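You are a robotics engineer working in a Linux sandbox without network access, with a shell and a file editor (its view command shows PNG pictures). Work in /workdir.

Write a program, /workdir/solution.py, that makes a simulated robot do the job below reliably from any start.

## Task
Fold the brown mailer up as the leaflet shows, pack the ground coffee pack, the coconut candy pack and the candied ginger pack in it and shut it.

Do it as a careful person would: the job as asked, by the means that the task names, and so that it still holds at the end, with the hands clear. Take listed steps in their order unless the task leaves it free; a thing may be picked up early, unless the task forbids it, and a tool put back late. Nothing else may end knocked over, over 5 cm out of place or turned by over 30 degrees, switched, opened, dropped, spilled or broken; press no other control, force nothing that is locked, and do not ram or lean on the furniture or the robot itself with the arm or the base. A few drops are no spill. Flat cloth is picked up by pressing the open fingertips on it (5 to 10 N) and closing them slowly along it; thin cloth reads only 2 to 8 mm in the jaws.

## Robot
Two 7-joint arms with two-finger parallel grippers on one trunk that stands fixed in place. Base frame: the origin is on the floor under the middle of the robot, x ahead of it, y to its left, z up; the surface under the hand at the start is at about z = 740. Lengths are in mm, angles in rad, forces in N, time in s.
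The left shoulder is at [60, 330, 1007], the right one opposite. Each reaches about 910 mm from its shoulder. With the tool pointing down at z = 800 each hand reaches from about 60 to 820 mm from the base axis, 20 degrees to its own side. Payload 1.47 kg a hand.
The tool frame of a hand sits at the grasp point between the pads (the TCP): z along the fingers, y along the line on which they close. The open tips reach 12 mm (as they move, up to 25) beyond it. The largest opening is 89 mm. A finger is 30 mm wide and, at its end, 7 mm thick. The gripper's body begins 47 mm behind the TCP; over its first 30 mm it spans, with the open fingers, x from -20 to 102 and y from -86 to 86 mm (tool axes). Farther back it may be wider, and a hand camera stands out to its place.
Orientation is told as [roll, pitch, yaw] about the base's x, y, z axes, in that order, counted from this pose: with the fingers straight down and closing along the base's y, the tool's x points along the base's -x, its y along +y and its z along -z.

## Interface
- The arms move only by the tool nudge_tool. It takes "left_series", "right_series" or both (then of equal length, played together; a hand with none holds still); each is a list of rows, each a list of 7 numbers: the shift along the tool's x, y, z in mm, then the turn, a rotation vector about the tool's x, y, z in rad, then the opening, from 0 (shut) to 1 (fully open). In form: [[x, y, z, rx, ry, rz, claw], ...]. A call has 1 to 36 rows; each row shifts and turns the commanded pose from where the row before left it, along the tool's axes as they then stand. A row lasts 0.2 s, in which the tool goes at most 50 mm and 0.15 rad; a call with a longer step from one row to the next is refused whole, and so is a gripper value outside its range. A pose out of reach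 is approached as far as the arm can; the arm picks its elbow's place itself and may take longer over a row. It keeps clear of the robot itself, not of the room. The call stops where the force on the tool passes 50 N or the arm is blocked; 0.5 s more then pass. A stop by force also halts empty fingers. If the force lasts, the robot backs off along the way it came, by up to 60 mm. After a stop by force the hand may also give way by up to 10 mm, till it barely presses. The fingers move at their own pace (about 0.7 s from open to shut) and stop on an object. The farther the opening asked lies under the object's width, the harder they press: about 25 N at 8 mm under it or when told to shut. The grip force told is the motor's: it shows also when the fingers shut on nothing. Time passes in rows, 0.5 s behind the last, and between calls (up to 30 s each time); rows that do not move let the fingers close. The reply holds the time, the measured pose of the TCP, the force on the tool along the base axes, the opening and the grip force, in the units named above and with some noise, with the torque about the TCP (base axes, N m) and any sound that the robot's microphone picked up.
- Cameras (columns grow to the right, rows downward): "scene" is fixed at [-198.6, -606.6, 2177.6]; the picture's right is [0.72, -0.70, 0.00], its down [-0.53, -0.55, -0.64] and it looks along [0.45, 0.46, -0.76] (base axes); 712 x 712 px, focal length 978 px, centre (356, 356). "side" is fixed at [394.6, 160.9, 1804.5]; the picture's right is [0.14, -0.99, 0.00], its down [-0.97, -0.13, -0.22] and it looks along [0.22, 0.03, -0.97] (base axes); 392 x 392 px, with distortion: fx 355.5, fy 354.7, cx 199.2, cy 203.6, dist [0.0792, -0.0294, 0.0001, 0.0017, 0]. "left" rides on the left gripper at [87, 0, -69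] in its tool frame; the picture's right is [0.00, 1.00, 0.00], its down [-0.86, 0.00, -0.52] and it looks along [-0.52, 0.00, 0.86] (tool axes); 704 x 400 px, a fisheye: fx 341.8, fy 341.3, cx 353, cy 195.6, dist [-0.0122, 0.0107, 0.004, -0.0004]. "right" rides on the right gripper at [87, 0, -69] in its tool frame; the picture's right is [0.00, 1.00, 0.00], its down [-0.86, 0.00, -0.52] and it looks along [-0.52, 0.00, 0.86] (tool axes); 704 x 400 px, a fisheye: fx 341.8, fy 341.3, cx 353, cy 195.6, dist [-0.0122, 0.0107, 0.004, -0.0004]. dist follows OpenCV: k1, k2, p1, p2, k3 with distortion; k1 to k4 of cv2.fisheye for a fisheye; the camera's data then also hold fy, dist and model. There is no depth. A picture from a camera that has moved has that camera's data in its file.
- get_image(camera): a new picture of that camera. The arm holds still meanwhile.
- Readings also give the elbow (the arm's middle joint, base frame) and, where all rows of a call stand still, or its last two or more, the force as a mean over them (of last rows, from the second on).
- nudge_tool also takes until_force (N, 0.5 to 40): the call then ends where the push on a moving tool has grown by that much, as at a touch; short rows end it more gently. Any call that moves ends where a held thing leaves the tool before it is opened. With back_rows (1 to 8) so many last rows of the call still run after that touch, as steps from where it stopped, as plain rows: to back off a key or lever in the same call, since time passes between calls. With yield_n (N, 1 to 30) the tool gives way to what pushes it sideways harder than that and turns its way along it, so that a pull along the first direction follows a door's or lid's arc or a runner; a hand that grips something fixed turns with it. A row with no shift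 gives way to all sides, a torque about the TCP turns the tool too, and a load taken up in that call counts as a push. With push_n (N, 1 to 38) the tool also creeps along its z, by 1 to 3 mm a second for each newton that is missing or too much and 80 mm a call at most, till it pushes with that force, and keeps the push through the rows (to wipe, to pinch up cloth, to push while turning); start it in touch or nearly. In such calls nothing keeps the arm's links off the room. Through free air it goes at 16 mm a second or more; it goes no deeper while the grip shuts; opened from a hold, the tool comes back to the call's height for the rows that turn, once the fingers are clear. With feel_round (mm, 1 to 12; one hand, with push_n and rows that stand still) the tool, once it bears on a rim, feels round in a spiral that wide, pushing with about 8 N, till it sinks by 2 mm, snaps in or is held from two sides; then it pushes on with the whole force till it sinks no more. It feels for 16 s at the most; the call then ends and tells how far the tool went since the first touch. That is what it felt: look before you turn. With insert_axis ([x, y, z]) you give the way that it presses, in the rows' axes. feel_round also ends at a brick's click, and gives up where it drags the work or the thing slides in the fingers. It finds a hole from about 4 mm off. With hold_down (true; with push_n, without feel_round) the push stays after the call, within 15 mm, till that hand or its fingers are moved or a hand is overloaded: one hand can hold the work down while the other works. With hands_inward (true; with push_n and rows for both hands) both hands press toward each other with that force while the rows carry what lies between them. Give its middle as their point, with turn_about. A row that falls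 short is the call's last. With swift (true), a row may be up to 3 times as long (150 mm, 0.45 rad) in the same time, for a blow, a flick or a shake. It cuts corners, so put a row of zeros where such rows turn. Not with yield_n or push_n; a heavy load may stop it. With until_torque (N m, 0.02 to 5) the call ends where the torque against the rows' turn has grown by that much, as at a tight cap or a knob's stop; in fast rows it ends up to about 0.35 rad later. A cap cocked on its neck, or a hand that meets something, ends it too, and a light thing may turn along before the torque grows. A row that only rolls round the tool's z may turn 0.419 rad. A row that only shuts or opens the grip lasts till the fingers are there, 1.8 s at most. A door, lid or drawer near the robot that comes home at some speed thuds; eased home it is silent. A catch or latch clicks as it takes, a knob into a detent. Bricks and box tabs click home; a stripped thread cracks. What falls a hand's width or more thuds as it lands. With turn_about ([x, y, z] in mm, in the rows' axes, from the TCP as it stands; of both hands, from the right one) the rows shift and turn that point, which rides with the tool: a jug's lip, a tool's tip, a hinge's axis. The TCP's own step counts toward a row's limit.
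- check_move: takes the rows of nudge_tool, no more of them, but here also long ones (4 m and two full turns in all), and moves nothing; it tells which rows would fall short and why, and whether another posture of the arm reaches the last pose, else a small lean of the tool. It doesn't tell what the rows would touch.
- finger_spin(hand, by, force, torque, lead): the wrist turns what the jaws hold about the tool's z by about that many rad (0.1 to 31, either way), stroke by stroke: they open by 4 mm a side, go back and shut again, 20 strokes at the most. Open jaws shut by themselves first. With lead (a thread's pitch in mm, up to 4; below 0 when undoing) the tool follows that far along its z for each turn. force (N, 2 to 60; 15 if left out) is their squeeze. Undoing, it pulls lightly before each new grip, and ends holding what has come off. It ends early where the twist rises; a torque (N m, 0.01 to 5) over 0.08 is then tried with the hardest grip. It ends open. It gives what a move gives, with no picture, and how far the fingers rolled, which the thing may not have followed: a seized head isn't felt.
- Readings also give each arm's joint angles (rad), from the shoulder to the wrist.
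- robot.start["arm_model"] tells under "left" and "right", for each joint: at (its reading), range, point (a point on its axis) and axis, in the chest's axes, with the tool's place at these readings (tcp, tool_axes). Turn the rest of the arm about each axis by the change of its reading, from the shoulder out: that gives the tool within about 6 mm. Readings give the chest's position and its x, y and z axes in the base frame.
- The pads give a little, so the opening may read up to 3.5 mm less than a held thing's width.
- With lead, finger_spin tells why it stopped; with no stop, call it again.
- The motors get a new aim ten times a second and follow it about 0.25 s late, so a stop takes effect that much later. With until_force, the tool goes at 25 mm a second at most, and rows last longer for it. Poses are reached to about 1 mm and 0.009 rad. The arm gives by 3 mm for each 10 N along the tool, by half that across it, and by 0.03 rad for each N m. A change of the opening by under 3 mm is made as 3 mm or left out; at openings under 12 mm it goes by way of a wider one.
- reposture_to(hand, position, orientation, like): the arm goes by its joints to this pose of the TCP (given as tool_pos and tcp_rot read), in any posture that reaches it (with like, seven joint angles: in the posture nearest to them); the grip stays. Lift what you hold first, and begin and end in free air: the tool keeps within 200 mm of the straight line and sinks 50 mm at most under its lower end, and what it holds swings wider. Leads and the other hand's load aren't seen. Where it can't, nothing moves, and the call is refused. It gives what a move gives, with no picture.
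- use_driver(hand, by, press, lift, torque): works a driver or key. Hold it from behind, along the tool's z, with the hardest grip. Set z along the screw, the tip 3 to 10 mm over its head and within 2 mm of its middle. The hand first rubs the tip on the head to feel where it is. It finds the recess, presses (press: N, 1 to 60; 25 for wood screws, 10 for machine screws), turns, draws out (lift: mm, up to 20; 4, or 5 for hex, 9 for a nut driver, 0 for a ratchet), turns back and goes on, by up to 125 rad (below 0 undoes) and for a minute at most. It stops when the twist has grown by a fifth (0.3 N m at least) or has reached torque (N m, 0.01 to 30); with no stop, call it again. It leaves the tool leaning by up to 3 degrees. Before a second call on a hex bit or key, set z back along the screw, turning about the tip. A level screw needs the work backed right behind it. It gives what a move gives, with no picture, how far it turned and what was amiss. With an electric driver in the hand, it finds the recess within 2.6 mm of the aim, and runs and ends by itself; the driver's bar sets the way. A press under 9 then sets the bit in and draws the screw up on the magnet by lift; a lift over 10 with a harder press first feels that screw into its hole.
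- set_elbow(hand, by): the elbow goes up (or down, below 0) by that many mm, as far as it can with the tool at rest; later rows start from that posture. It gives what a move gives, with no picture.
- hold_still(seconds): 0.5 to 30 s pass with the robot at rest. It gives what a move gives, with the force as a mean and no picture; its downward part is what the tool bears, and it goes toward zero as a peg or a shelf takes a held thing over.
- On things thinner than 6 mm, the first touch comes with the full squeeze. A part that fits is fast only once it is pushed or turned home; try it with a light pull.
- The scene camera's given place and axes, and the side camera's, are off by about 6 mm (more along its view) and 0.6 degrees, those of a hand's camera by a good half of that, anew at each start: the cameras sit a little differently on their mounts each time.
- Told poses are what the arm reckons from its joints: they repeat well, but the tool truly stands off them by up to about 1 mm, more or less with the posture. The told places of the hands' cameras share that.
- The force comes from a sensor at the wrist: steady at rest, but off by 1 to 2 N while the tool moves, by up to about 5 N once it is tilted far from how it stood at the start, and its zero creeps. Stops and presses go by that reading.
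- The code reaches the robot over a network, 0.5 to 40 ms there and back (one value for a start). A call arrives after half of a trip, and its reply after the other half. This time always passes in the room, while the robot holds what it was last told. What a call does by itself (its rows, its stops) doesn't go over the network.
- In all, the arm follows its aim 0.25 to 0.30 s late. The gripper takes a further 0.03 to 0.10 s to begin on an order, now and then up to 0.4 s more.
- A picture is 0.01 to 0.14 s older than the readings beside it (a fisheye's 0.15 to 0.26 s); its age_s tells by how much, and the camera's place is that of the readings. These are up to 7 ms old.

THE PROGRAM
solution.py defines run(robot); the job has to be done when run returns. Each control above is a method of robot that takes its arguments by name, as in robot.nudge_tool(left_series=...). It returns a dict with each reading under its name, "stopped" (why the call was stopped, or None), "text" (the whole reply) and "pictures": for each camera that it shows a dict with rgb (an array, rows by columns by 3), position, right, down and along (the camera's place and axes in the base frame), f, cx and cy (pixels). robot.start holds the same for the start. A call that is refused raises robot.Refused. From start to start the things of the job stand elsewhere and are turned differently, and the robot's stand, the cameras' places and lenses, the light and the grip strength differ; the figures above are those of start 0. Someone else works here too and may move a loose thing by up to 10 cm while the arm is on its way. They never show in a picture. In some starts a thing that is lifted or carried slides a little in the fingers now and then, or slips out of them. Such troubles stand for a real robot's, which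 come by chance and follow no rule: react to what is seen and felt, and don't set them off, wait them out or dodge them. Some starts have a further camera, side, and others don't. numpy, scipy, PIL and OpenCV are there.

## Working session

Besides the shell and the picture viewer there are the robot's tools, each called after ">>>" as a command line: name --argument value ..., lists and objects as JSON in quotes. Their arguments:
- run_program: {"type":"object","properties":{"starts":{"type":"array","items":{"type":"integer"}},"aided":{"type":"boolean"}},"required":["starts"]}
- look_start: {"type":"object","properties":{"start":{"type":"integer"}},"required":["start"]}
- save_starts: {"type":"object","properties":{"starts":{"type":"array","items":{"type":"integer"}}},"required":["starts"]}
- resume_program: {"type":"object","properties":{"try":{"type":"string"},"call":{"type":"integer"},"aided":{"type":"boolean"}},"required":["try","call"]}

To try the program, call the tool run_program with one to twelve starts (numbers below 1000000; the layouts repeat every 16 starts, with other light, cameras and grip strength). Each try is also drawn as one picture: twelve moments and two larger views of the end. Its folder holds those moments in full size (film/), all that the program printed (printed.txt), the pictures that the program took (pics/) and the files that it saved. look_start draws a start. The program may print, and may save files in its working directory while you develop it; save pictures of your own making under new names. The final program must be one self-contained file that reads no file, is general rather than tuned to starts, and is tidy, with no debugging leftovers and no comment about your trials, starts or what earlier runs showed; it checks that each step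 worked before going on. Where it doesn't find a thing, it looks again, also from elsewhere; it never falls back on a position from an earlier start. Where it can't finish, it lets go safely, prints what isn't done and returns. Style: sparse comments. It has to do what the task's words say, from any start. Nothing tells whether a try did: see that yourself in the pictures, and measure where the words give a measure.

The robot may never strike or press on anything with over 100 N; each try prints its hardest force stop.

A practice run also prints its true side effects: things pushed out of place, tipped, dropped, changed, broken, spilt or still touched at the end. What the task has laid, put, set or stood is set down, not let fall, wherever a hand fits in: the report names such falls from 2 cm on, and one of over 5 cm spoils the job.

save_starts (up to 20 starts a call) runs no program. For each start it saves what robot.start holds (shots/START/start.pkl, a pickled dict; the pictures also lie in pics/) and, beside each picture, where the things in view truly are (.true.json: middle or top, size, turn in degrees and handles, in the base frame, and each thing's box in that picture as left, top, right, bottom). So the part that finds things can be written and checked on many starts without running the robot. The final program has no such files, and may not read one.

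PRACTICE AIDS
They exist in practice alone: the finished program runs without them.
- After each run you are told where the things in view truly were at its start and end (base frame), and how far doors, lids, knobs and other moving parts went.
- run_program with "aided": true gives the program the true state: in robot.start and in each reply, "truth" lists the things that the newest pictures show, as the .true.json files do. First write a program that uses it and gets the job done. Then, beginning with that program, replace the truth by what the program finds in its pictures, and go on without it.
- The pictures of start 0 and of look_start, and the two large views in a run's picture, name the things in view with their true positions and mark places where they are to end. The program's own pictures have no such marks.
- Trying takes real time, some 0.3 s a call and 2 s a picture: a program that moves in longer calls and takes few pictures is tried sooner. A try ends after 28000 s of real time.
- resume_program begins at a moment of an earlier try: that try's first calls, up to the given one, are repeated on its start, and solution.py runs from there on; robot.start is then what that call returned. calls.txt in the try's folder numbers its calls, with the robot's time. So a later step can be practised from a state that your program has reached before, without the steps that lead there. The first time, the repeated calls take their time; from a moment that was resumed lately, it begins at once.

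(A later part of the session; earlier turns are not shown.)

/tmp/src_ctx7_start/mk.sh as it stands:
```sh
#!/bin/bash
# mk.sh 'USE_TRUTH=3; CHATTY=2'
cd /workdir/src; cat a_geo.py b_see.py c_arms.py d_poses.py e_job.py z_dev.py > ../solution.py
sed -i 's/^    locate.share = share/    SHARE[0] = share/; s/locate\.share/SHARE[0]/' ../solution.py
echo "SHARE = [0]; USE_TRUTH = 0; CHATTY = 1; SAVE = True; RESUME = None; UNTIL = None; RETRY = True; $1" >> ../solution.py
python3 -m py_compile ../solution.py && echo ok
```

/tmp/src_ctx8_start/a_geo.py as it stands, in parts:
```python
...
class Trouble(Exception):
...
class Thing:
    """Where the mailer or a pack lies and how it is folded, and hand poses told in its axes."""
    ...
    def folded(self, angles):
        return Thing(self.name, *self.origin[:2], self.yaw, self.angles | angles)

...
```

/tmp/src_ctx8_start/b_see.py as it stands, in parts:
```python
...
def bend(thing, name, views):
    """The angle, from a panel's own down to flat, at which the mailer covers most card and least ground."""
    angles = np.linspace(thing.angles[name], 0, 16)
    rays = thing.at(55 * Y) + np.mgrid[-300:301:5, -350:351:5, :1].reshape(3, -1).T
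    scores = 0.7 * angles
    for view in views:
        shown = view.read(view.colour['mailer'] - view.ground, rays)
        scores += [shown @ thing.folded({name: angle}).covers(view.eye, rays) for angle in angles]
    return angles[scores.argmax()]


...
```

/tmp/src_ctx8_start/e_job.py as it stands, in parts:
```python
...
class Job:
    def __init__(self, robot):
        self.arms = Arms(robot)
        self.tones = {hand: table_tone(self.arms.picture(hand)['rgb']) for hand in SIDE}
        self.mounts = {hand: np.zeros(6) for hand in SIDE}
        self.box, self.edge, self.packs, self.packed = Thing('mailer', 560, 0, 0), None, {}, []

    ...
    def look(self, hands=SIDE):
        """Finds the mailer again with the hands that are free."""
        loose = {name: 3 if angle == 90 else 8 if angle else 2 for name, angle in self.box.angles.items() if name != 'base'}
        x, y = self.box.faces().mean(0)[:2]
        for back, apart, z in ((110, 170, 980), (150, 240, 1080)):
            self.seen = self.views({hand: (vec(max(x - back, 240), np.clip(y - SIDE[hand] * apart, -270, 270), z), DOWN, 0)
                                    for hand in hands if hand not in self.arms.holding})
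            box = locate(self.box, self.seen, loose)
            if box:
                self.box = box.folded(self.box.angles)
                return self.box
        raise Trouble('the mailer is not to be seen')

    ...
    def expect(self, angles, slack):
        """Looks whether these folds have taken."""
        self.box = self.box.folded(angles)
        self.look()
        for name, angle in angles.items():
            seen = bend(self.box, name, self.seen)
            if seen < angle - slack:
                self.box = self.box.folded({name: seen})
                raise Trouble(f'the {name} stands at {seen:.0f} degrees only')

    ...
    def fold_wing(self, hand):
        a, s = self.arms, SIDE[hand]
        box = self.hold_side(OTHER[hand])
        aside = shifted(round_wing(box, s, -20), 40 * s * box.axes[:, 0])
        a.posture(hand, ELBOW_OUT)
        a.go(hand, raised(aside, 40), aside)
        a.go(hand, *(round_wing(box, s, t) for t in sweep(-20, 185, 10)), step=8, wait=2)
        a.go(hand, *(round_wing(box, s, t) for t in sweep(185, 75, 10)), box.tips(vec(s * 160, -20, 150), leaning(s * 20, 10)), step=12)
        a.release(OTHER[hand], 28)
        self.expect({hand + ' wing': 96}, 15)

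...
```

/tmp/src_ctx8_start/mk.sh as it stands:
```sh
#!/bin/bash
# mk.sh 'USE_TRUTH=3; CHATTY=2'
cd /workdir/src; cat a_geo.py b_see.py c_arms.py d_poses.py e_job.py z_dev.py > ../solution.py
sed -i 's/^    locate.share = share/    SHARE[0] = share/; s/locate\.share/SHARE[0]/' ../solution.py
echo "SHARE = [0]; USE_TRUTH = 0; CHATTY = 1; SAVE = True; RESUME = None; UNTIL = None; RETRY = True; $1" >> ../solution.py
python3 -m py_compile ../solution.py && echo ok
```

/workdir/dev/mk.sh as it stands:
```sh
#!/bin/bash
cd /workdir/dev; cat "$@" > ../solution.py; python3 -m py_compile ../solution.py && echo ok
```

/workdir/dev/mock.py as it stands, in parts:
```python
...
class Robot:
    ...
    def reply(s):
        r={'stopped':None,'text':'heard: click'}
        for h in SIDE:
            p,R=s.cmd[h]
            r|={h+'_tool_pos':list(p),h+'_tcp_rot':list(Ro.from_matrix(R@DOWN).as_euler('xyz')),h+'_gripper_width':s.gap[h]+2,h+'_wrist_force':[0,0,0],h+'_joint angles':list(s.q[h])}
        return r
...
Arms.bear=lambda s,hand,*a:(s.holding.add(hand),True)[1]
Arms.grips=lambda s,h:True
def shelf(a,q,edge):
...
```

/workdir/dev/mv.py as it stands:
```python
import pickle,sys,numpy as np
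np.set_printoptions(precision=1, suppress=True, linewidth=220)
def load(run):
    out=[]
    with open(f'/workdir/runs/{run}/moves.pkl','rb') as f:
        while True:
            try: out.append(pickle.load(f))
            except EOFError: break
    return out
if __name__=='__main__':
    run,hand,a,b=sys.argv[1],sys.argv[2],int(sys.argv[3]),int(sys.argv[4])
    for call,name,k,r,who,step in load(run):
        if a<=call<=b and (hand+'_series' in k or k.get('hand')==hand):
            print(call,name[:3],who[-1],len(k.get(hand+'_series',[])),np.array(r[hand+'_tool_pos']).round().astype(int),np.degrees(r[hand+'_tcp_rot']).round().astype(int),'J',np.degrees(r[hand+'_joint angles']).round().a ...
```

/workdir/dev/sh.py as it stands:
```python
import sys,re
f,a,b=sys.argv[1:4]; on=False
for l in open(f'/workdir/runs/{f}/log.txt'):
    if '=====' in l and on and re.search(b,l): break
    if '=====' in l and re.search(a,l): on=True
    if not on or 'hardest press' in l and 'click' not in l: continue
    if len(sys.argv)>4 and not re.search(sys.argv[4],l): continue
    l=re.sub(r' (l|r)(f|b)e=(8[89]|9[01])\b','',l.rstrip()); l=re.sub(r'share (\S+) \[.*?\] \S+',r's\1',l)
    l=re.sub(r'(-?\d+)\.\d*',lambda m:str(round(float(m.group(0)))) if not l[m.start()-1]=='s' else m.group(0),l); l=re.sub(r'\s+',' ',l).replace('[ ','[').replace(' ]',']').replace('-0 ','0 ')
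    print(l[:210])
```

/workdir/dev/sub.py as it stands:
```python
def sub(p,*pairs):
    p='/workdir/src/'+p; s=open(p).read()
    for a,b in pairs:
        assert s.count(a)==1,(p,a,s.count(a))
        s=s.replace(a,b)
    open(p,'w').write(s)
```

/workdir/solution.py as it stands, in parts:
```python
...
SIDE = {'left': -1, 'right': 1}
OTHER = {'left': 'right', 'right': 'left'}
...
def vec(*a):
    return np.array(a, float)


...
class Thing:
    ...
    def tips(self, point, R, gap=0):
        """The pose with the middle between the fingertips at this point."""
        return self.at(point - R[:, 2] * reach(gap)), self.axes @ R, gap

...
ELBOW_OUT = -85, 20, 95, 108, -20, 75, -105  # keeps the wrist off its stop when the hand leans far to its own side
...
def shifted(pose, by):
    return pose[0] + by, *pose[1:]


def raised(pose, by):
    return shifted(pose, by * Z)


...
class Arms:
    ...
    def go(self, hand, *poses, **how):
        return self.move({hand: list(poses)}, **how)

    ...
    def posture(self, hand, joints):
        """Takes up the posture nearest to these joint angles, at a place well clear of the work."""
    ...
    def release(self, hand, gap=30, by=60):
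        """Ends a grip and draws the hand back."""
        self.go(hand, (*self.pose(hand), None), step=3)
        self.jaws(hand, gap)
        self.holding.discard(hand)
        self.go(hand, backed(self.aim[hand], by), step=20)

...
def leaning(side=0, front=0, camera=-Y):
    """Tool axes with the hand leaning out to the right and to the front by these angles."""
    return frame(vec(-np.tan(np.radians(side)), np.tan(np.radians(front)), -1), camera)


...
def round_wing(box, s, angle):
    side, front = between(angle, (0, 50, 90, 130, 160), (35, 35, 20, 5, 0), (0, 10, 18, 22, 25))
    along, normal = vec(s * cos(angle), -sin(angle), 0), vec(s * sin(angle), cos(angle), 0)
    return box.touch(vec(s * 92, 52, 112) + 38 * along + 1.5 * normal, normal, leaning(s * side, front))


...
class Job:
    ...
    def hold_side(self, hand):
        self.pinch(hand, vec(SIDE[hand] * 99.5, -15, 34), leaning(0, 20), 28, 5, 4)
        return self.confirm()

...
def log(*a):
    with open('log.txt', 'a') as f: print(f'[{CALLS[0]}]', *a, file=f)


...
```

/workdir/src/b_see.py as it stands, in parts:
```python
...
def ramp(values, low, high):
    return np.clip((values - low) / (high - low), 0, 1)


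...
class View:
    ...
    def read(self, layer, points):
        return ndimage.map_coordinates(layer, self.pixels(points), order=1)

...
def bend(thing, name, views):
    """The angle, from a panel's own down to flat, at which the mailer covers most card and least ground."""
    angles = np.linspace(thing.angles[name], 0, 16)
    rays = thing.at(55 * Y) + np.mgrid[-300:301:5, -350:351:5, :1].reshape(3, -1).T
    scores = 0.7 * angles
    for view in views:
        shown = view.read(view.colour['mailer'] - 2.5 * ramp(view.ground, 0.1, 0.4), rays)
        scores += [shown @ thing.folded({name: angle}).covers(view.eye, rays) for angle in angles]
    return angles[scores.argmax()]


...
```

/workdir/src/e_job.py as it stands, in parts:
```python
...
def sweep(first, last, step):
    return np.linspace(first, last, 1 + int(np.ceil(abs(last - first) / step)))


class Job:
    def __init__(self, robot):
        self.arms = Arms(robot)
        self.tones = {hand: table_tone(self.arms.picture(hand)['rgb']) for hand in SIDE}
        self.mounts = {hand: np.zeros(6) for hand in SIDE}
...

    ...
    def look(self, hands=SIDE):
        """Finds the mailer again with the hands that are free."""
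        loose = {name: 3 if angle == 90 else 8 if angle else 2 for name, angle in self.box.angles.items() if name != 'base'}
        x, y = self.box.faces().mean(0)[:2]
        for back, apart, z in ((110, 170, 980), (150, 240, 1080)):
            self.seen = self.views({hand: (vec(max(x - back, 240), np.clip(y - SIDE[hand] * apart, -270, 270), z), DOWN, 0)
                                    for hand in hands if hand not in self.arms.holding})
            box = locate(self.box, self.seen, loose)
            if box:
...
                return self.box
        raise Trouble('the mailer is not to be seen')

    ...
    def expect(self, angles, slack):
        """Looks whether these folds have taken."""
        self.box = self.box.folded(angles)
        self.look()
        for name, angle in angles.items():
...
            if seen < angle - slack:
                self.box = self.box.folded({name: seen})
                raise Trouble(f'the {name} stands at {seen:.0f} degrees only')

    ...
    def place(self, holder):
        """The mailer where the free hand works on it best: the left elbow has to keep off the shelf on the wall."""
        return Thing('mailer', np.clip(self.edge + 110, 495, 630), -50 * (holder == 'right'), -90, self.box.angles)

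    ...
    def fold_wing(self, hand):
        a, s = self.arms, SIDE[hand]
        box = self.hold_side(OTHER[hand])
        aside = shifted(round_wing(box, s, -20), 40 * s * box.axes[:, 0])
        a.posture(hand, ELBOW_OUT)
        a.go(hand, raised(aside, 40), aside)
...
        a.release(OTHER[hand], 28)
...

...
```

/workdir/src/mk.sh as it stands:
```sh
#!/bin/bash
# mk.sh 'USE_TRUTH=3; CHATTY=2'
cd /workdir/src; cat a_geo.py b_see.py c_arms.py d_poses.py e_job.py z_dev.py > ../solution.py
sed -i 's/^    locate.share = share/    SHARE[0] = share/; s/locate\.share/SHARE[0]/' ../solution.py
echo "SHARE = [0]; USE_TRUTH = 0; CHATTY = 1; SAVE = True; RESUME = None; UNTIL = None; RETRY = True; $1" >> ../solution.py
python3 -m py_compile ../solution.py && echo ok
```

```bash
cd /workdir/dev; cat > e1.py <<'EOF'
from sub import sub
sub('b_see.py',("view.read(view.colour['mailer'] - view.ground, rays)\n        scores","view.read(view.colour['mailer'] - 2.5 * ramp(view.ground, 0.1, 0.4), rays)\n        scores"))
sub('e_job.py',
("                self.box = box.folded(self.box.angles)\n                return self.box\n        raise Trouble('the mailer is not to be seen')",
 "                self.box, self.fitted = box.folded(self.box.angles), box.angles\n                return self.box\n        raise Trouble('the mailer is not to be seen')"),
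("seen = bend(self.box, name, self.seen)","seen = min(bend(self.box, name, self.seen), self.fitted[name])"),
("sweep(-20, 185, 10)), step=8, wait=3)","sweep(-20, 174, 10)), step=8, wait=4)"),
("sweep(185, 75, 10))","sweep(174, 75, 10))"),
("self.expect({hand + ' wing': 96}, 15)","self.expect({hand + ' wing': 94}, 9)"),
("np.clip(self.edge + 110, 495, 610)","np.clip(self.edge + 110, 495, 630)"),
("self.box, self.edge, self.packs, self.packed = Thing('mailer', 560, 0, 0), None, {}, []","self.box, self.edge, self.packs = Thing('mailer', 560, 0, 0), None, {}\n        self.seen, self.fitted = [], {}"),
)
EOF
python3 e1.py; cd ..; src/mk.sh "USE_TRUTH=8; CHATTY=2; RETRY=False; RESUME='/workdir/runs/056_start16/state0500.pkl'"
```

```text
ok
```

>>> resume_program --try "056_start16" --call 500 --aided true

```text
start 16: the program ran to its end; ended at 947 s after 37 calls; force stops 0; side effects: none; picture: runs/060_start16/film.png
truly, at the start (base frame, mm): brown mailer middle [550.0, 61.0, 741.0], turned -67.0 degrees; ground coffee pack middle [597.0, 452.0, 751.0], turned 20.0 degrees; brown mailer inside top [553.0, 63.0, 743.0], turned -67.0 degrees; coconut candy pack middle [620.0, -225.0, 751.0], turned -167.0 degrees; candied ginger pack middle [812.0, -37.0, 751.0], turned 159.0 degrees; brown mailer left front ear middle [431.0, 143.0, 741.0], turned to -0.0 degrees (shut 90.0, open 0.0); brown mailer left inner wall middle [476.0, 235.0, 741.0], turned to 0.0 degrees (shut 90.0, open 0.0); brown mailer left wall top middle [487.0, 208.0, 741.0], turned to -0.0 degrees (shut 90.0, open 0.0); brown mailer left outer wall middle [499.0, 181.0, 741.0], turned to -0.0 degrees (shut 90.0, open 0.0); brown mailer right front ear middle [527.0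, -81.0, 741.0], turned to -0.0 degrees (shut 90.0, open 0.0); brown mailer left back ear middle [572.0, 203.0, 741.0], turned to 0.0 degrees (shut 90.0, open 0.0); brown mailer front wall middle [478.0, 31.0, 741.0], turned to 0.0 degrees (shut 90.0, open 0.0); brown mailer right outer wall middle [601.0, -59.0, 741.0], turned to -0.0 degrees (shut 90.0, open 0.0); brown mailer right wall top middle [612.0, -86.0, 741.0], turned to 0.0 degrees (shut 90.0, open 0.0); brown mailer right inner wall middle [624.0, -113.0, 741.0], turned to 0.0 degrees (shut 90.0, open 0.0); brown mailer back wall middle [622.0, 92.0, 741.0], turned to -0.0 degrees (shut 90.0, open 0.0)
truly, at the end (base frame, mm): brown mailer middle [494.0, -7.0, 741.0], turned -91.0 degrees; ground coffee pack middle [499.0, 48.0, 754.0], turned -91.0 degrees; brown mailer inside top [498.0, -7.0, 743.0], turned -91.0 degrees; coconut candy pack middle [499.0, -63.0, 754.0], turned -92.0 degrees; candied ginger pack middle [497.0, -7.0, 754.0], turned 88.0 degrees; brown mailer right lid wing middle [527.0, -103.0, 846.0], turned to 80.5 degrees (shut 90.0, open 0.0); brown mailer left lid wing middle [530.0, 82.0, 846.0], turned to 95.2 degrees (shut 90.0, open 0.0); brown mailer right wall top middle [492.0, -107.0, 794.0], turned to 93.2 degrees (shut 90.0, open 0.0); brown mailer left wall top middle [496.0, 93.0, 794.0], turned to 91.9 degrees (shut 90.0, open 0.0); brown mailer right front ear middle [462.0, -106.0, 767.0], turned to 89.4 degrees (shut 90.0, open 0.0); brown mailer tuck flap middle [549.0, -8.0, 917.0], turned to -0.0 degrees (shut 90.0, open 0.0); brown mailer right outer wall middle [492.0, -111.0, 768.0], turned to 89.5 degrees (shut 90.0, open 0.0); brown mailer left outer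 wall middle [496.0, 97.0, 768.0], turned to 89.5 degrees (shut 90.0, open 0.0); brown mailer right inner wall middle [492.0, -103.0, 768.0], turned to 86.0 degrees (shut 90.0, open 0.0); brown mailer left inner wall middle [496.0, 89.0, 769.0], turned to 87.3 degrees (shut 90.0, open 0.0); brown mailer right back ear middle [521.0, -108.0, 767.0], turned to 89.4 degrees (shut 90.0, open 0.0)
truly, parts that move: brown mailer left front ear turns from 90 (shut) to 0 (open) degrees: -0 at the start, -0 to 89.5 on the way, 89.5 at the end; brown mailer left inner wall turns from 90 (shut) to 0 (open) degrees: 0 at the start, 0 to 87.6 on the way, 87.3 at the end; brown mailer left wall top turns from 90 (shut) to 0 (open) degrees: -0 at the start, -0 to 93.3 on the way, 91.9 at the end; brown mailer left outer wall turns from 90 (shut) to 0 (open) degrees: -0 at the start, -0 to 89.8 on the way, 89.5 at the end; brown mailer right front ear turns from 90 (shut) to 0 (open) degrees: -0 at the start, -0 to 89.4 on the way, 89.4 at the end; brown mailer left back ear turns from 90 (shut) to 0 (open) degrees: 0 at the start, 0 to 0 on the way, 0 at the end; brown mailer front wall turns from 90 (shut) to 0 (open) degrees: 0 at the start, 0 to 89.7 on the way, 89.7 at the end; brown mailer right outer wall turns from 90 (shut) to 0 (open) degrees: -0 at the start, -0 to 89.5 on the way, 89.5 at the end
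```

```bash
cd /workdir; python3 dev/sh.py 060_start16 "fold the right wing" "zzz" | cut -c1-230 | grep -v reposture | head -30; python3 - <<'EOF'
import sys; sys.path.insert(0,'dev')
from mv import load
for run,a,b in (('060_start16',510,530),('056_start16',486,492),('056_start16',511,517),('056_start30',480,560)):
    for call,name,k,r,who,step in load(run):
        if a<=call<=b and name=='nudge_tool' and 'fold_wing' in who[-1]:
            s=k.get('right_series') or k.get('left_series')
            import numpy as np
            still=sum(np.abs(x[:6]).max()<1e-6 for x in s)
            print(run,call,len(s),'still',still,'t',r['t'])
EOF
```

```text
[502] ===== fold the right wing t=893 edge 429 clicks 0
[504] pinch:955 t=897 l:[-100 -15 34] F[0 0 -1] w28
[515] look1 mailer x1 s0.82 f=90 b=89 lw=97 lo=89 lt=90 li=90 ro=90 rt=90 ri=90 ERR [0 0] 0 TRUE f=90 b=89 lw=95 lo=90 lt=93 li=88 rt=93 ri=86 tilt 0
[522] fold_wing:1138 t=926 l:[-101 -15 33] F[-1 0 4] w10 r:[56 32 113] F[0 -1 0] w0 | [494, -7, 742] -91 0 f=90 l=-3 lw=95 lo=90 lt=93 li=87 rw=165 rt=93 ri=86
[525] fold_wing:1139 t=931 l:[-100 -15 33] F[-1 0 6] w10 r:[161 -20 151] F[0 0 -1] w0 | [493, -8, 742] -91 0 f=90 b=89 lw=95 lo=90 lt=93 li=87 rw=80 ro=90 rt=93 ri=86
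[534] look2 mailer x2 s0.82 f=90 b=89 lw=94 lo=86 lt=90 li=90 rw=83 ro=89 rt=90 ri=90 ERR [0 -1] 0 TRUE f=90 b=89 lw=95 lo=90 lt=92 li=87 rw=80 ro=90 rt=93 ri=86 tilt 0
[534] bend right wing 88 want 94 true 80 age 0
[534] TROUBLE the right wing stands at 83 degrees only ['fold_wing:1141', 'expect:832']
[537] truth [494 -7] -91 f=90 b=89 lw=95 lo=90 lt=92 li=87 rw=80 ro=90 rt=93 ri=86 [('cof', -55, 3, 14, 0), ('coc', 55, 6, 14, -1), ('gin', 0, 2, 14, -1)]
060_start16 518 11 still 0 t 914.9
060_start16 519 36 still 4 t 922.7
060_start16 520 16 still 16 t 926.5
060_start16 523 17 still 0 t 930.6
056_start16 488 11 still 0 t 865.8
056_start16 489 36 still 3 t 873.6
056_start16 490 12 still 12 t 876.6
056_start16 491 18 still 1 t 880.7
056_start16 513 11 still 0 t 912.7
056_start16 514 36 still 2 t 920.5
056_start16 515 13 still 13 t 923.6
056_start16 516 18 still 0 t 927.8
056_start30 516 11 still 0 t 883.5
056_start30 517 36 still 3 t 891.3
056_start30 518 12 still 12 t 894.2
056_start30 519 18 still 1 t 898.4
056_start30 541 11 still 0 t 930.2
056_start30 542 36 still 3 t 938.0
056_start30 543 12 still 12 t 941.0
056_start30 544 18 still 1 t 945.2
```

```bash
cd /workdir; src/mk.sh "USE_TRUTH=8; CHATTY=2; RETRY=False; RESUME='/workdir/runs/056_start16/state0500.pkl'; UNTIL='crease the tuck flap'"
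cat >> solution.py <<'EOF'


def fold_wing(self, hand):
    a, s = self.arms, SIDE[hand]
    box = self.hold_side(OTHER[hand])
    aside = shifted(round_wing(box, s, -20), 40 * s * box.axes[:, 0])
    a.posture(hand, ELBOW_OUT)
    a.go(hand, raised(aside, 40), aside)
    arc = lambda t0, t1, **k: a.go(hand, *(round_wing(box, s, t) for t in sweep(t0, t1, 10)), step=8, **k)
    arc(-20, 174, wait=4)
    arc(174, 120)
    a.go(hand, shifted(round_wing(box, s, 120), 25 * s * box.axes[:, 0] - 5 * box.axes[:, 1]), step=3)
    log('push to 130 and back')
    arc(75, 130)
    arc(130, 75)
    for hold in (0, 1, 2, 4):
        log('hold', hold)
        arc(75, 174, wait=hold)
        arc(174, 75)
    a.go(hand, box.tips(vec(s * 160, -20, 150), leaning(s * 20, 10)), step=12)
    a.release(OTHER[hand], 28)


Job.fold_wing = fold_wing
EOF
```

```text
ok
```

>>> resume_program --try "056_start16" --call 500 --aided true

```text
start 16: the program ran to its end; ended at 986 s after 73 calls; force stops 0; side effects: none; picture: runs/061_start16/film.png
truly, at the start (base frame, mm): brown mailer middle [550.0, 61.0, 741.0], turned -67.0 degrees; ground coffee pack middle [597.0, 452.0, 751.0], turned 20.0 degrees; brown mailer inside top [553.0, 63.0, 743.0], turned -67.0 degrees; coconut candy pack middle [620.0, -225.0, 751.0], turned -167.0 degrees; candied ginger pack middle [812.0, -37.0, 751.0], turned 159.0 degrees; brown mailer left front ear middle [431.0, 143.0, 741.0], turned to -0.0 degrees (shut 90.0, open 0.0); brown mailer left inner wall middle [476.0, 235.0, 741.0], turned to 0.0 degrees (shut 90.0, open 0.0); brown mailer left wall top middle [487.0, 208.0, 741.0], turned to -0.0 degrees (shut 90.0, open 0.0); brown mailer left outer wall middle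 [499.0, 181.0, 741.0], turned to -0.0 degrees (shut 90.0, open 0.0); brown mailer right front ear middle [527.0, -81.0, 741.0], turned to -0.0 degrees (shut 90.0, open 0.0); brown mailer left back ear middle [572.0, 203.0, 741.0], turned to 0.0 degrees (shut 90.0, open 0.0); brown mailer front wall middle [478.0, 31.0, 741.0], turned to 0.0 degrees (shut 90.0, open 0.0); brown mailer right outer wall middle [601.0, -59.0, 741.0], turned to -0.0 degrees (shut 90.0, open 0.0); brown mailer right wall top middle [612.0, -86.0, 741.0], turned to 0.0 degrees (shut 90.0, open 0.0); brown mailer right inner wall middle [624.0, -113.0, 741.0], turned to 0.0 degrees (shut 90.0, open 0.0); brown mailer back wall middle [622.0, 92.0, 741.0], turned to -0.0 degrees (shut 90.0, open 0.0)
truly, at the end (base frame, mm): brown mailer middle [492.0, -7.0, 741.0], turned -91.0 degrees; ground coffee pack middle [497.0, 48.0, 754.0], turned -91.0 degrees; brown mailer inside top [496.0, -7.0, 743.0], turned -91.0 degrees; coconut candy pack middle [497.0, -63.0, 754.0], turned -92.0 degrees; candied ginger pack middle [495.0, -7.0, 754.0], turned 89.0 degrees; brown mailer left wall top middle [494.0, 93.0, 794.0], turned to 92.1 degrees (shut 90.0, open 0.0); brown mailer left lid wing middle [528.0, 83.0, 846.0], turned to 95.2 degrees (shut 90.0, open 0.0); brown mailer left inner wall middle [494.0, 90.0, 769.0], turned to 87.1 degrees (shut 90.0, open 0.0); brown mailer left outer wall middle [494.0, 97.0, 768.0], turned to 89.5 degrees (shut 90.0, open 0.0); brown mailer right lid wing middle [525.0, -96.0, 846.0], turned to 101.1 degrees (shut 90.0, open 0.0); brown mailer front wall middle [440.0, -6.0, 768.0], turned to 89.7 degrees (shut 90.0, open 0.0); brown mailer right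 wall top middle [489.0, -107.0, 794.0], turned to 93.2 degrees (shut 90.0, open 0.0); brown mailer lid middle [546.0, -8.0, 844.0], turned to -1.4 degrees (shut 90.0, open 0.0); brown mailer tuck flap middle [548.0, -8.0, 917.0], turned to -0.0 degrees (shut 90.0, open 0.0); brown mailer right outer wall middle [489.0, -110.0, 768.0], turned to 89.5 degrees (shut 90.0, open 0.0); brown mailer back wall middle [543.0, -8.0, 768.0], turned to 89.3 degrees (shut 90.0, open 0.0)
truly, parts that move: brown mailer left front ear turns from 90 (shut) to 0 (open) degrees: -0 at the start, -0 to 89.5 on the way, 89.5 at the end; brown mailer left inner wall turns from 90 (shut) to 0 (open) degrees: 0 at the start, 0 to 87.8 on the way, 87.1 at the end; brown mailer left wall top turns from 90 (shut) to 0 (open) degrees: -0 at the start, -0 to 93.5 on the way, 92.1 at the end; brown mailer left outer wall turns from 90 (shut) to 0 (open) degrees: -0 at the start, -0 to 90 on the way, 89.5 at the end; brown mailer right front ear turns from 90 (shut) to 0 (open) degrees: -0 at the start, -0 to 89.4 on the way, 89.4 at the end; brown mailer left back ear turns from 90 (shut) to 0 (open) degrees: 0 at the start, 0 to 89.5 on the way, 89.5 at the end; brown mailer front wall turns from 90 (shut) to 0 (open) degrees: 0 at the start, 0 to 89.7 on the way, 89.7 at the end; brown mailer right outer wall turns from 90 (shut) to 0 (open) degrees: -0 at the start, -0 to 89.5 on the way, 89.5 at the end
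Not done: crease the tuck flap, shut the lid
```

```bash
cd /workdir; python3 dev/sh.py 061_start16 "fold the right wing" "zzz" | grep -v reposture | sed 's/l:\[[^r]*//; s/lw=.*rw=/rw=/' | cut -c1-150 | head -30
```

```text
[502] ===== fold the right wing t=893 edge 429 clicks 0
[504] pinch:955 t=897 
[524] look1 mailer x1 s0.84 f=90 b=89 lw=96 lo=89 lt=90 li=90 ro=90 rt=90 ri=90 ERR [0 1] 0 TRUE f=90 b=89 lw=95 lo=90 lt=93 li=88 rt=93 ri=86 tilt 0
[531] <lambda>:1424 t=935 r:[56 33 112] F[0 -1 0] w0 | [494, -7, 742] -91 0 f=90 l=-3 rw=165 rt=93 ri=86
[534] <lambda>:1424 t=937 r:[85 12 112] F[0 0 0] w0 | [494, -7, 742] -91 0 f=90 rw=114 ro=90 rt=93 ri=86
[537] fold_wing:1427 t=940 r:[109 8 112] F[0 0 0] w0 | [493, -7, 742] -91 0 f=90 rw=91 ro=90 rt=93 ri=86
[537] push to 130 and back
[540] <lambda>:1424 t=943 r:[79 14 112] F[0 0 -1] w0 | [493, -7, 742] -91 0 f=90 rw=126 ro=90 rt=93 ri=86
[543] <lambda>:1424 t=945 r:[113 19 112] F[0 0 0] w0 | [493, -7, 742] -91 0 f=90 rw=96 ro=90 rt=93 ri=86
[543] hold 0
[546] <lambda>:1424 t=949 r:[56 32 112] F[0 0 0] w0 | [493, -7, 742] -91 0 f=90 rw=168 rt=93 ri=86
[549] <lambda>:1424 t=952 r:[114 18 112] F[0 0 0] w0 | [493, -7, 742] -91 0 f=90 rw=98 ro=90 rt=93 ri=86
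[549] hold 1
[552] <lambda>:1424 t=958 r:[56 33 113] F[0 -1 0] w0 | [493, -7, 742] -91 0 f=90 l=-3 rw=168 rt=93 ri=86
[555] <lambda>:1424 t=961 r:[114 19 112] F[0 0 -1] w0 | [492, -7, 742] -91 0 f=90 rw=100 ro=90 rt=93 ri=86
[555] hold 2
[558] <lambda>:1424 t=966 r:[55 32 112] F[0 -1 0] w0 | [493, -7, 742] -91 0 f=90 rw=168 rt=93 ri=86
[561] <lambda>:1424 t=969 r:[112 19 112] F[0 0 -1] w0 | [492, -7, 742] -91 0 f=90 rw=100 ro=90 rt=93 ri=86
[561] hold 4
[564] <lambda>:1424 t=977 r:[56 32 111] F[0 -1 -1] w0 | [493, -8, 742] -91 0 f=90 rw=169 rt=93 ri=86
[567] <lambda>:1424 t=980 r:[113 18 112] F[0 0 0] w0 | [492, -8, 742] -91 0 f=90 rw=101 ro=90 rt=93 ri=86
[570] fold_wing:1435 t=982 r:[160 -20 150] F[0 0 -1] w0 | [492, -8, 742] -91 0 f=90 b=89 rw=101 ro=90 rt=93 ri=86
[573] ===== crease the tuck flap t=986 edge 429 clicks 0
```

```bash
cd /workdir/dev; cat > e1.py <<'EOF'
from sub import sub
sub('e_job.py',
("""        a.go(hand, *(round_wing(box, s, t) for t in sweep(-20, 174, 10)), step=8, wait=4)
        a.go(hand, *(round_wing(box, s, t) for t in sweep(174, 75, 10)), box.tips(vec(s * 160, -20, 150), leaning(s * 20, 10)), step=12)
""","""        for first in (-20, 60):
            a.go(hand, *(round_wing(box, s, t) for t in sweep(first, 170, 10)), step=8, wait=2)
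            a.go(hand, *(round_wing(box, s, t) for t in sweep(170, 60, 10)), step=8)
        a.go(hand, box.tips(vec(s * 160, -20, 150), leaning(s * 20, 10)), step=12)
"""))
EOF
python3 e1.py; cd ..; src/mk.sh "USE_TRUTH=8; CHATTY=2; RETRY=False; RESUME='/workdir/runs/056_start16/state0500.pkl'"
```

```text
ok
```

>>> resume_program --try "056_start16" --call 500 --aided true

```text
start 16: the program ran to its end; ended at 1127 s after 172 calls; force stops 0; side effects: none; picture: runs/062_start16/film.png
truly, at the start (base frame, mm): brown mailer middle [550.0, 61.0, 741.0], turned -67.0 degrees; ground coffee pack middle [597.0, 452.0, 751.0], turned 20.0 degrees; brown mailer inside top [553.0, 63.0, 743.0], turned -67.0 degrees; coconut candy pack middle [620.0, -225.0, 751.0], turned -167.0 degrees; candied ginger pack middle [812.0, -37.0, 751.0], turned 159.0 degrees; brown mailer left front ear middle [431.0, 143.0, 741.0], turned to -0.0 degrees (shut 90.0, open 0.0); brown mailer left inner wall middle [476.0, 235.0, 741.0], turned to 0.0 degrees (shut 90.0, open 0.0); brown mailer left wall top middle [487.0, 208.0, 741.0], turned to -0.0 degrees (shut 90.0, open 0.0); brown mailer left outer wall middle [499.0, 181.0, 741.0], turned to -0.0 degrees (shut 90.0, open 0.0); brown mailer right front ear middle [527.0, -81.0, 741.0], turned to -0.0 degrees (shut 90.0, open 0.0); brown mailer left back ear middle [572.0, 203.0, 741.0], turned to 0.0 degrees (shut 90.0, open 0.0); brown mailer front wall middle [478.0, 31.0, 741.0], turned to 0.0 degrees (shut 90.0, open 0.0); brown mailer right outer wall middle [601.0, -59.0, 741.0], turned to -0.0 degrees (shut 90.0, open 0.0); brown mailer right wall top middle [612.0, -86.0, 741.0],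 turned to 0.0 degrees (shut 90.0, open 0.0); brown mailer right inner wall middle [624.0, -113.0, 741.0], turned to 0.0 degrees (shut 90.0, open 0.0); brown mailer back wall middle [622.0, 92.0, 741.0], turned to -0.0 degrees (shut 90.0, open 0.0)
truly, at the end (base frame, mm): brown mailer middle [489.0, -11.0, 741.0], turned -92.0 degrees; ground coffee pack middle [496.0, 44.0, 754.0], turned -92.0 degrees; brown mailer inside top [493.0, -11.0, 743.0], turned -92.0 degrees; coconut candy pack middle [494.0, -67.0, 754.0], turned -93.0 degrees; candied ginger pack middle [493.0, -11.0, 754.0], turned 87.0 degrees; brown mailer right wall top middle [485.0, -111.0, 794.0], turned to 93.1 degrees (shut 90.0, open 0.0); brown mailer left wall top middle [493.0, 89.0, 794.0], turned to 91.3 degrees (shut 90.0, open 0.0); brown mailer right outer wall middle [485.0, -115.0, 768.0], turned to 89.5 degrees (shut 90.0, open 0.0); brown mailer right lid wing middle [486.0, -101.0, 773.0], turned to 95.4 degrees (shut 90.0, open 0.0); brown mailer right inner wall middle [485.0, -107.0, 768.0], turned to 86.1 degrees (shut 90.0, open 0.0); brown mailer left lid wing middle [493.0, 79.0, 773.0], turned to 95.2 degrees (shut 90.0, open 0.0); brown mailer left outer wall middle [493.0, 92.0, 768.0], turned to 89.5 degrees (shut 90.0, open 0.0); brown mailer left inner wall middle [492.0, 85.0, 769.0], turned to 88.0 degrees (shut 90.0, open 0.0); brown mailer front wall middle [437.0, -9.0, 768.0], turned to 89.2 degrees (shut 90.0, open 0.0); brown mailer lid middle [489.0, -11.0, 792.0], turned to 91.4 degrees (shut 90.0, open 0.0); brown mailer tuck flap middle [440.0, -9.0, 767.0], turned to 88.1 degrees (shut 90.0, open 0.0)
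truly, parts that move: brown mailer left front ear turns from 90 (shut) to 0 (open) degrees: -0 at the start, -0 to 89.5 on the way, 89.4 at the end; brown mailer left inner wall turns from 90 (shut) to 0 (open) degrees: 0 at the start, 0 to 88.5 on the way, 88 at the end; brown mailer left wall top turns from 90 (shut) to 0 (open) degrees: -0 at the start, -0 to 93.3 on the way, 91.3 at the end; brown mailer left outer wall turns from 90 (shut) to 0 (open) degrees: -0 at the start, -0 to 90 on the way, 89.5 at the end; brown mailer right front ear turns from 90 (shut) to 0 (open) degrees: -0 at the start, -0 to 89.4 on the way, 89.4 at the end; brown mailer left back ear turns from 90 (shut) to 0 (open) degrees: 0 at the start, 0 to 89.5 on the way, 89.5 at the end; brown mailer front wall turns from 90 (shut) to 0 (open) degrees: 0 at the start, 0 to 89.7 on the way, 89.2 at the end; brown mailer right outer wall turns from 90 (shut) to 0 (open) degrees: -0 at the start, -0 to 89.5 on the way, 89.5 at the end
The mailer is packed and shut.
```

```bash
cd /workdir; python3 dev/sh.py 062_start16 "fold the right wing" "zzz" | grep -v "reposture\|pinch\|crease_tuck" | sed 's/f=90 //; s/l[oti]=[0-9]* //g; s/r[oti]=[0-9]* *//g' | cut -c1-190 | head -50
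```

```text
[502] ===== fold the right wing t=893 edge 429 clicks 0
[510] look1 mailer x1 s0.83 b=89 lw=97 ERR [0 0] 0 TRUE f=90 b=89 lw=95 tilt 0
[517] fold_wing:1139 t=920 l:[-101 -15 33] F[0 0 3] w10 r:[58 30 112] F[0 -1 0] w0 | [495, -8, 742] -91 0 l=-4 lw=95 rw=161 
[520] fold_wing:1140 t=923 l:[-100 -16 33] F[0 0 3] w10 r:[123 26 112] F[0 0 -1] w0 | [493, -8, 742] -91 0 lw=95 rw=91 
[523] fold_wing:1139 t=929 l:[-100 -16 33] F[-1 -1 3] w10 r:[57 29 113] F[0 -1 0] w0 | [493, -8, 742] -91 0 l=-3 lw=95 rw=164 
[526] fold_wing:1140 t=933 l:[-100 -16 33] F[-1 -1 3] w10 r:[124 27 112] F[0 1 -1] w0 | [493, -8, 742] -91 0 lw=95 rw=96 
[529] fold_wing:1141 t=935 l:[-100 -16 33] F[-1 -2 4] w10 r:[160 -20 150] F[-1 0 -1] w0 | [493, -8, 742] -91 0 b=89 lw=95 rw=96 
[538] look2 mailer x2 s0.87 b=89 lw=97 rw=97 ERR [0 0] 0 TRUE f=90 b=89 lw=95 rw=96 tilt 0
[538] bend right wing 94 want 94 true 96 age 0
[538] ===== crease the tuck flap t=948 edge 429 clicks 0
[557] look3 mailer x1 s0.85 b=89 lw=97 rw=96 ERR [0 1] 0 TRUE f=90 b=89 lw=95 rw=95 tilt 0
[583] look4 mailer x2 s0.87 b=91 t=63 lw=97 rw=95 ERR [1 0] 0 TRUE f=90 b=90 t=63 lw=95 rw=95 tilt 0
[583] bend tuck 60 want 64 true 63 age 0
[586] truth [491 -7] -92 b=90 t=63 lw=95 rw=95 [('cof', -55, 4, 14, 1), ('coc', 55, 6, 14, 0), ('gin', 0, 3, 14, 0)]
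[586] ===== shut the lid t=1017 edge 429 clicks 0
[588] hold_rim:994 t=1027 l:[-111 8 42] F[-1 0 -1] w0
[591] hold_rim:995 t=1028 l:[-103 7 41] F[-1 1 -1] w0 | [491, -11, 741] -92 0 b=90 t=63 lw=95 rw=95 
[594] hold_rim:998 t=1030 l:[-96 -10 72] F[0 1 -1] w0 | [491, -11, 741] -92 0 b=90 t=63 lw=95 rw=95 
[595] press:542 t=1031 l:[-96 -10 65] F[-1 0 -1] w0
[602] look5 mailer x1 s0.99 b=91 t=63 lw=97 rw=96 ERR [0 1] 0 TRUE f=90 b=90 t=63 lw=95 rw=95 tilt 0
[609] work:1172 t=1056 l:[-96 -10 60] F[-1 -1 18] w0 r:[19 -49 108] F[-1 1 2] w75 | [491, -11, 741] -92 0 l=47 t=63 lw=95 rw=95 
[612] work:1172 t=1058 l:[-96 -10 60] F[-1 0 18] w0 r:[20 -34 106] F[-1 0 1] w45 | [490, -11, 741] -92 0 b=91 l=48 t=66 lw=95 rw=95 
[615] work:1172 t=1060 l:[-96 -10 60] F[0 -1 18] w0 r:[20 -29 98] F[-1 -2 1] w46 | [490, -11, 741] -92 0 b=91 l=48 t=85 lw=95 rw=95 
[618] work:1172 t=1062 l:[-96 -10 60] F[0 -1 18] w0 r:[20 -22 93] F[0 -3 2] w46 | [490, -11, 741] -92 0 b=91 l=48 t=100 lw=95 rw=95 
[621] work:1172 t=1063 l:[-96 -10 60] F[-1 0 18] w0 r:[20 -18 90] F[1 -3 2] w46 | [490, -11, 741] -92 0 b=91 l=49 t=107 lw=95 rw=95 
[624] work:1172 t=1064 l:[-96 -10 60] F[0 0 18] w0 r:[20 -15 87] F[0 -3 3] w46 | [490, -11, 741] -92 0 b=91 l=50 t=114 lw=95 rw=95 
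[627] work:1172 t=1066 l:[-96 -10 60] F[0 0 18] w0 r:[19 -17 78] F[1 -3 4] w46 | [490, -11, 741] -92 0 b=91 l=55 t=116 lw=95 rw=95 
[630] work:1172 t=1068 l:[-96 -10 60] F[-1 0 17] w0 r:[19 -20 70] F[1 -2 4] w51 | [490, -11, 741] -92 0 b=91 l=60 t=113 lw=95 rw=95 
[631] stop: stopped in row 5 (right hand): the held thing left the tool; the commanded pose is now the
[635] tuck_in:1181 t=1071 l:[-96 -10 59] F[0 0 18] w0 r:[20 -34 67] F[0 3 2] w50 | [490, -11, 741] -92 0 f=89 l=71 t=102 lw=95 rw=95 
[641] tuck_in:1184 t=1077 r:[20 -36 54] F[0 0 4] w50 | [489, -11, 741] -92 0 f=89 b=91 l=89 t=91 rw=95 
[644] tuck_in:1187 t=1079 r:[20 -35 67] F[0 0 -1] w49 | [489, -11, 741] -92 0 f=89 b=91 l=89 t=90 rw=95 
[652] look6 mailer x2 s1.00 b=93 l=90 t=90 lw=96 rw=94 ERR [1 -2] 0 TRUE f=89 b=91 l=89 t=90 lw=95 rw=95 tilt 0
[652] bend lid 90 want 90 true 89 age 0
[652] bend tuck 90 want 90 true 90 age 0
[655] press:542 t=1108 r:[0 -25 60] F[0 0 0] w0
[669] look7 mailer x2 s0.97 b=92 l=90 t=90 lw=96 rw=94 ERR [1 -1] 0 TRUE f=89 l=91 t=88 lw=95 rw=95 tilt 0
[669] bend lid 90 want 90 true 91 age 0
[672] truth [489 -11] -92 f=89 b=91 l=91 t=88 lw=95 rw=95 [('cof', -55, 5, 14, 0), ('coc', 55, 7, 14, -1), ('gin', 0, 4, 14, -1)]
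```

```bash
cd /workdir; grep -h "USED TRUTH" runs/056_start*/log.txt | cut -c1-110 | head -20; sed -i "s/h+'_wrist_force':\[0,0,0\]/h+'_wrist_force':[0,0,10]/" dev/mock.py; sed -i "s/^Arms.grips=lambda s,h:True/Arms.grips=lambda s,h:'tuck_in' not in [x.name for x in traceback.extract_stack()]/" dev/mock.py; time python3 dev/mock.py 229 380 430 480 531 2>&1 | cut -c1-150
```

```text
[660] look50 mailer x2 share 0.00  NONE TRUE  tilt 102 USED TRUTH
[686] look50 mailer x2 share 0.08  NONE TRUE f=90 b=90 l=-5 t=93 lw=87 lt=90 rbe=89 rw=84 ro=90 rt=93 ri=86 ti
[701] look51 mailer x2 share 0.02  NONE TRUE  tilt 97 USED TRUTH
[721] look52 mailer x2 share 0.00  NONE TRUE  tilt 97 USED TRUTH
[10] look1 mailer x2 share 0.15  NONE TRUE  tilt 0 USED TRUTH
[628] look50 mailer x2 share 0.07  NONE TRUE f=90 b=90 l=-4 lw=99 lt=90 rbe=89 rw=99 ro=90 rt=93 ri=86 tilt 5 
[643] look51 mailer x2 share 0.00  NONE TRUE  tilt 89 USED TRUTH
[663] look52 mailer x2 share 0.00  NONE TRUE  tilt 89 USED TRUTH
#### edge 229.0 y 0
  crease the back wall   l J7:0
  fold the back wall     l J4:11
  fold the left ears     l J7:11
  fold the left ears     r J7:9
  fold the right ears    r J7:7
  fold the left side     r J7:9
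  put the coffee pack in l J7:11
  put the coconut pack i r J7:11
  put the ginger pack in r J7:7
  fold the left wing     r J7:6
  fold the right wing    r J7:10
#### edge 380.0 y 0
  crease the back wall   l J7:0 swing [(171, 1009)] SHELF 59 posture [ 167  559 1164]
  fold the left ears     l J7:11
  fold the left ears     r J7:5
  fold the right ears    r J7:7
  fold the left side     l SHELF 49 curl_side [ 132  559 1183]
  fold the left side     r J7:9
  put the coffee pack in l J7:10
  put the coconut pack i l J7:11
  put the coconut pack i r J7:11
  put the ginger pack in l J7:11
  put the ginger pack in r J7:3
  fold the left wing     r J7:4
  fold the right wing    r J7:8
#### edge 430.0 y 0
  crease the back wall   l J7:0
  crease the back wall   r fast 41 in reach_under_front
  fold the left ears     l J7:10
  fold the left ears     r J7:5
  fold the right ears    r J7:6
  fold the left side     l SHELF 42 curl_side [ 160  540 1193]
  fold the left side     r J7:8
  fold the right side    r J7:11
  put the coffee pack in l J7:12
  put the coconut pack i l J7:12
  put the ginger pack in l J7:12
  put the ginger pack in r J7:8
  fold the left wing     r J7:4
#### edge 480.0 y 0
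  fold the left ears     l J7:7
  fold the left ears     r J7:8
  fold the right ears    r J7:4
  fold the left side     l SHELF 29 curl_side [ 185  522 1198]
  fold the left side     r J7:8
  fold the right side    r J7:11
  TROUBLE put the ginger pack in the ginger pack lies out of reach
  shut the lid           r swing [(160, 865)]
#### edge 531.0 y 0
  fold the left ears     l J7:5 SHELF 37 fold_ears [ 217  491 1202]
  fold the left ears     r J7:8
  fold the right ears    r J7:1
  fold the left side     l SHELF 13 curl_side [ 210  514 1187]
  fold the left side     r J7:8
  fold the right side    r J7:11
  TROUBLE put the ginger pack in the ginger pack lies out of reach
  fold the left wing     l SHELF 55 fold_wing [ 225  482 1203]
  shut the lid           r swing [(142, 878)]
real	0m43.731s
user	0m39.624s
sys	0m0.183s
```

```bash
cd /workdir; cp -r src /tmp/src_ctx9_a; src/mk.sh "USE_TRUTH=0; CHATTY=1"
```

```text
ok
```

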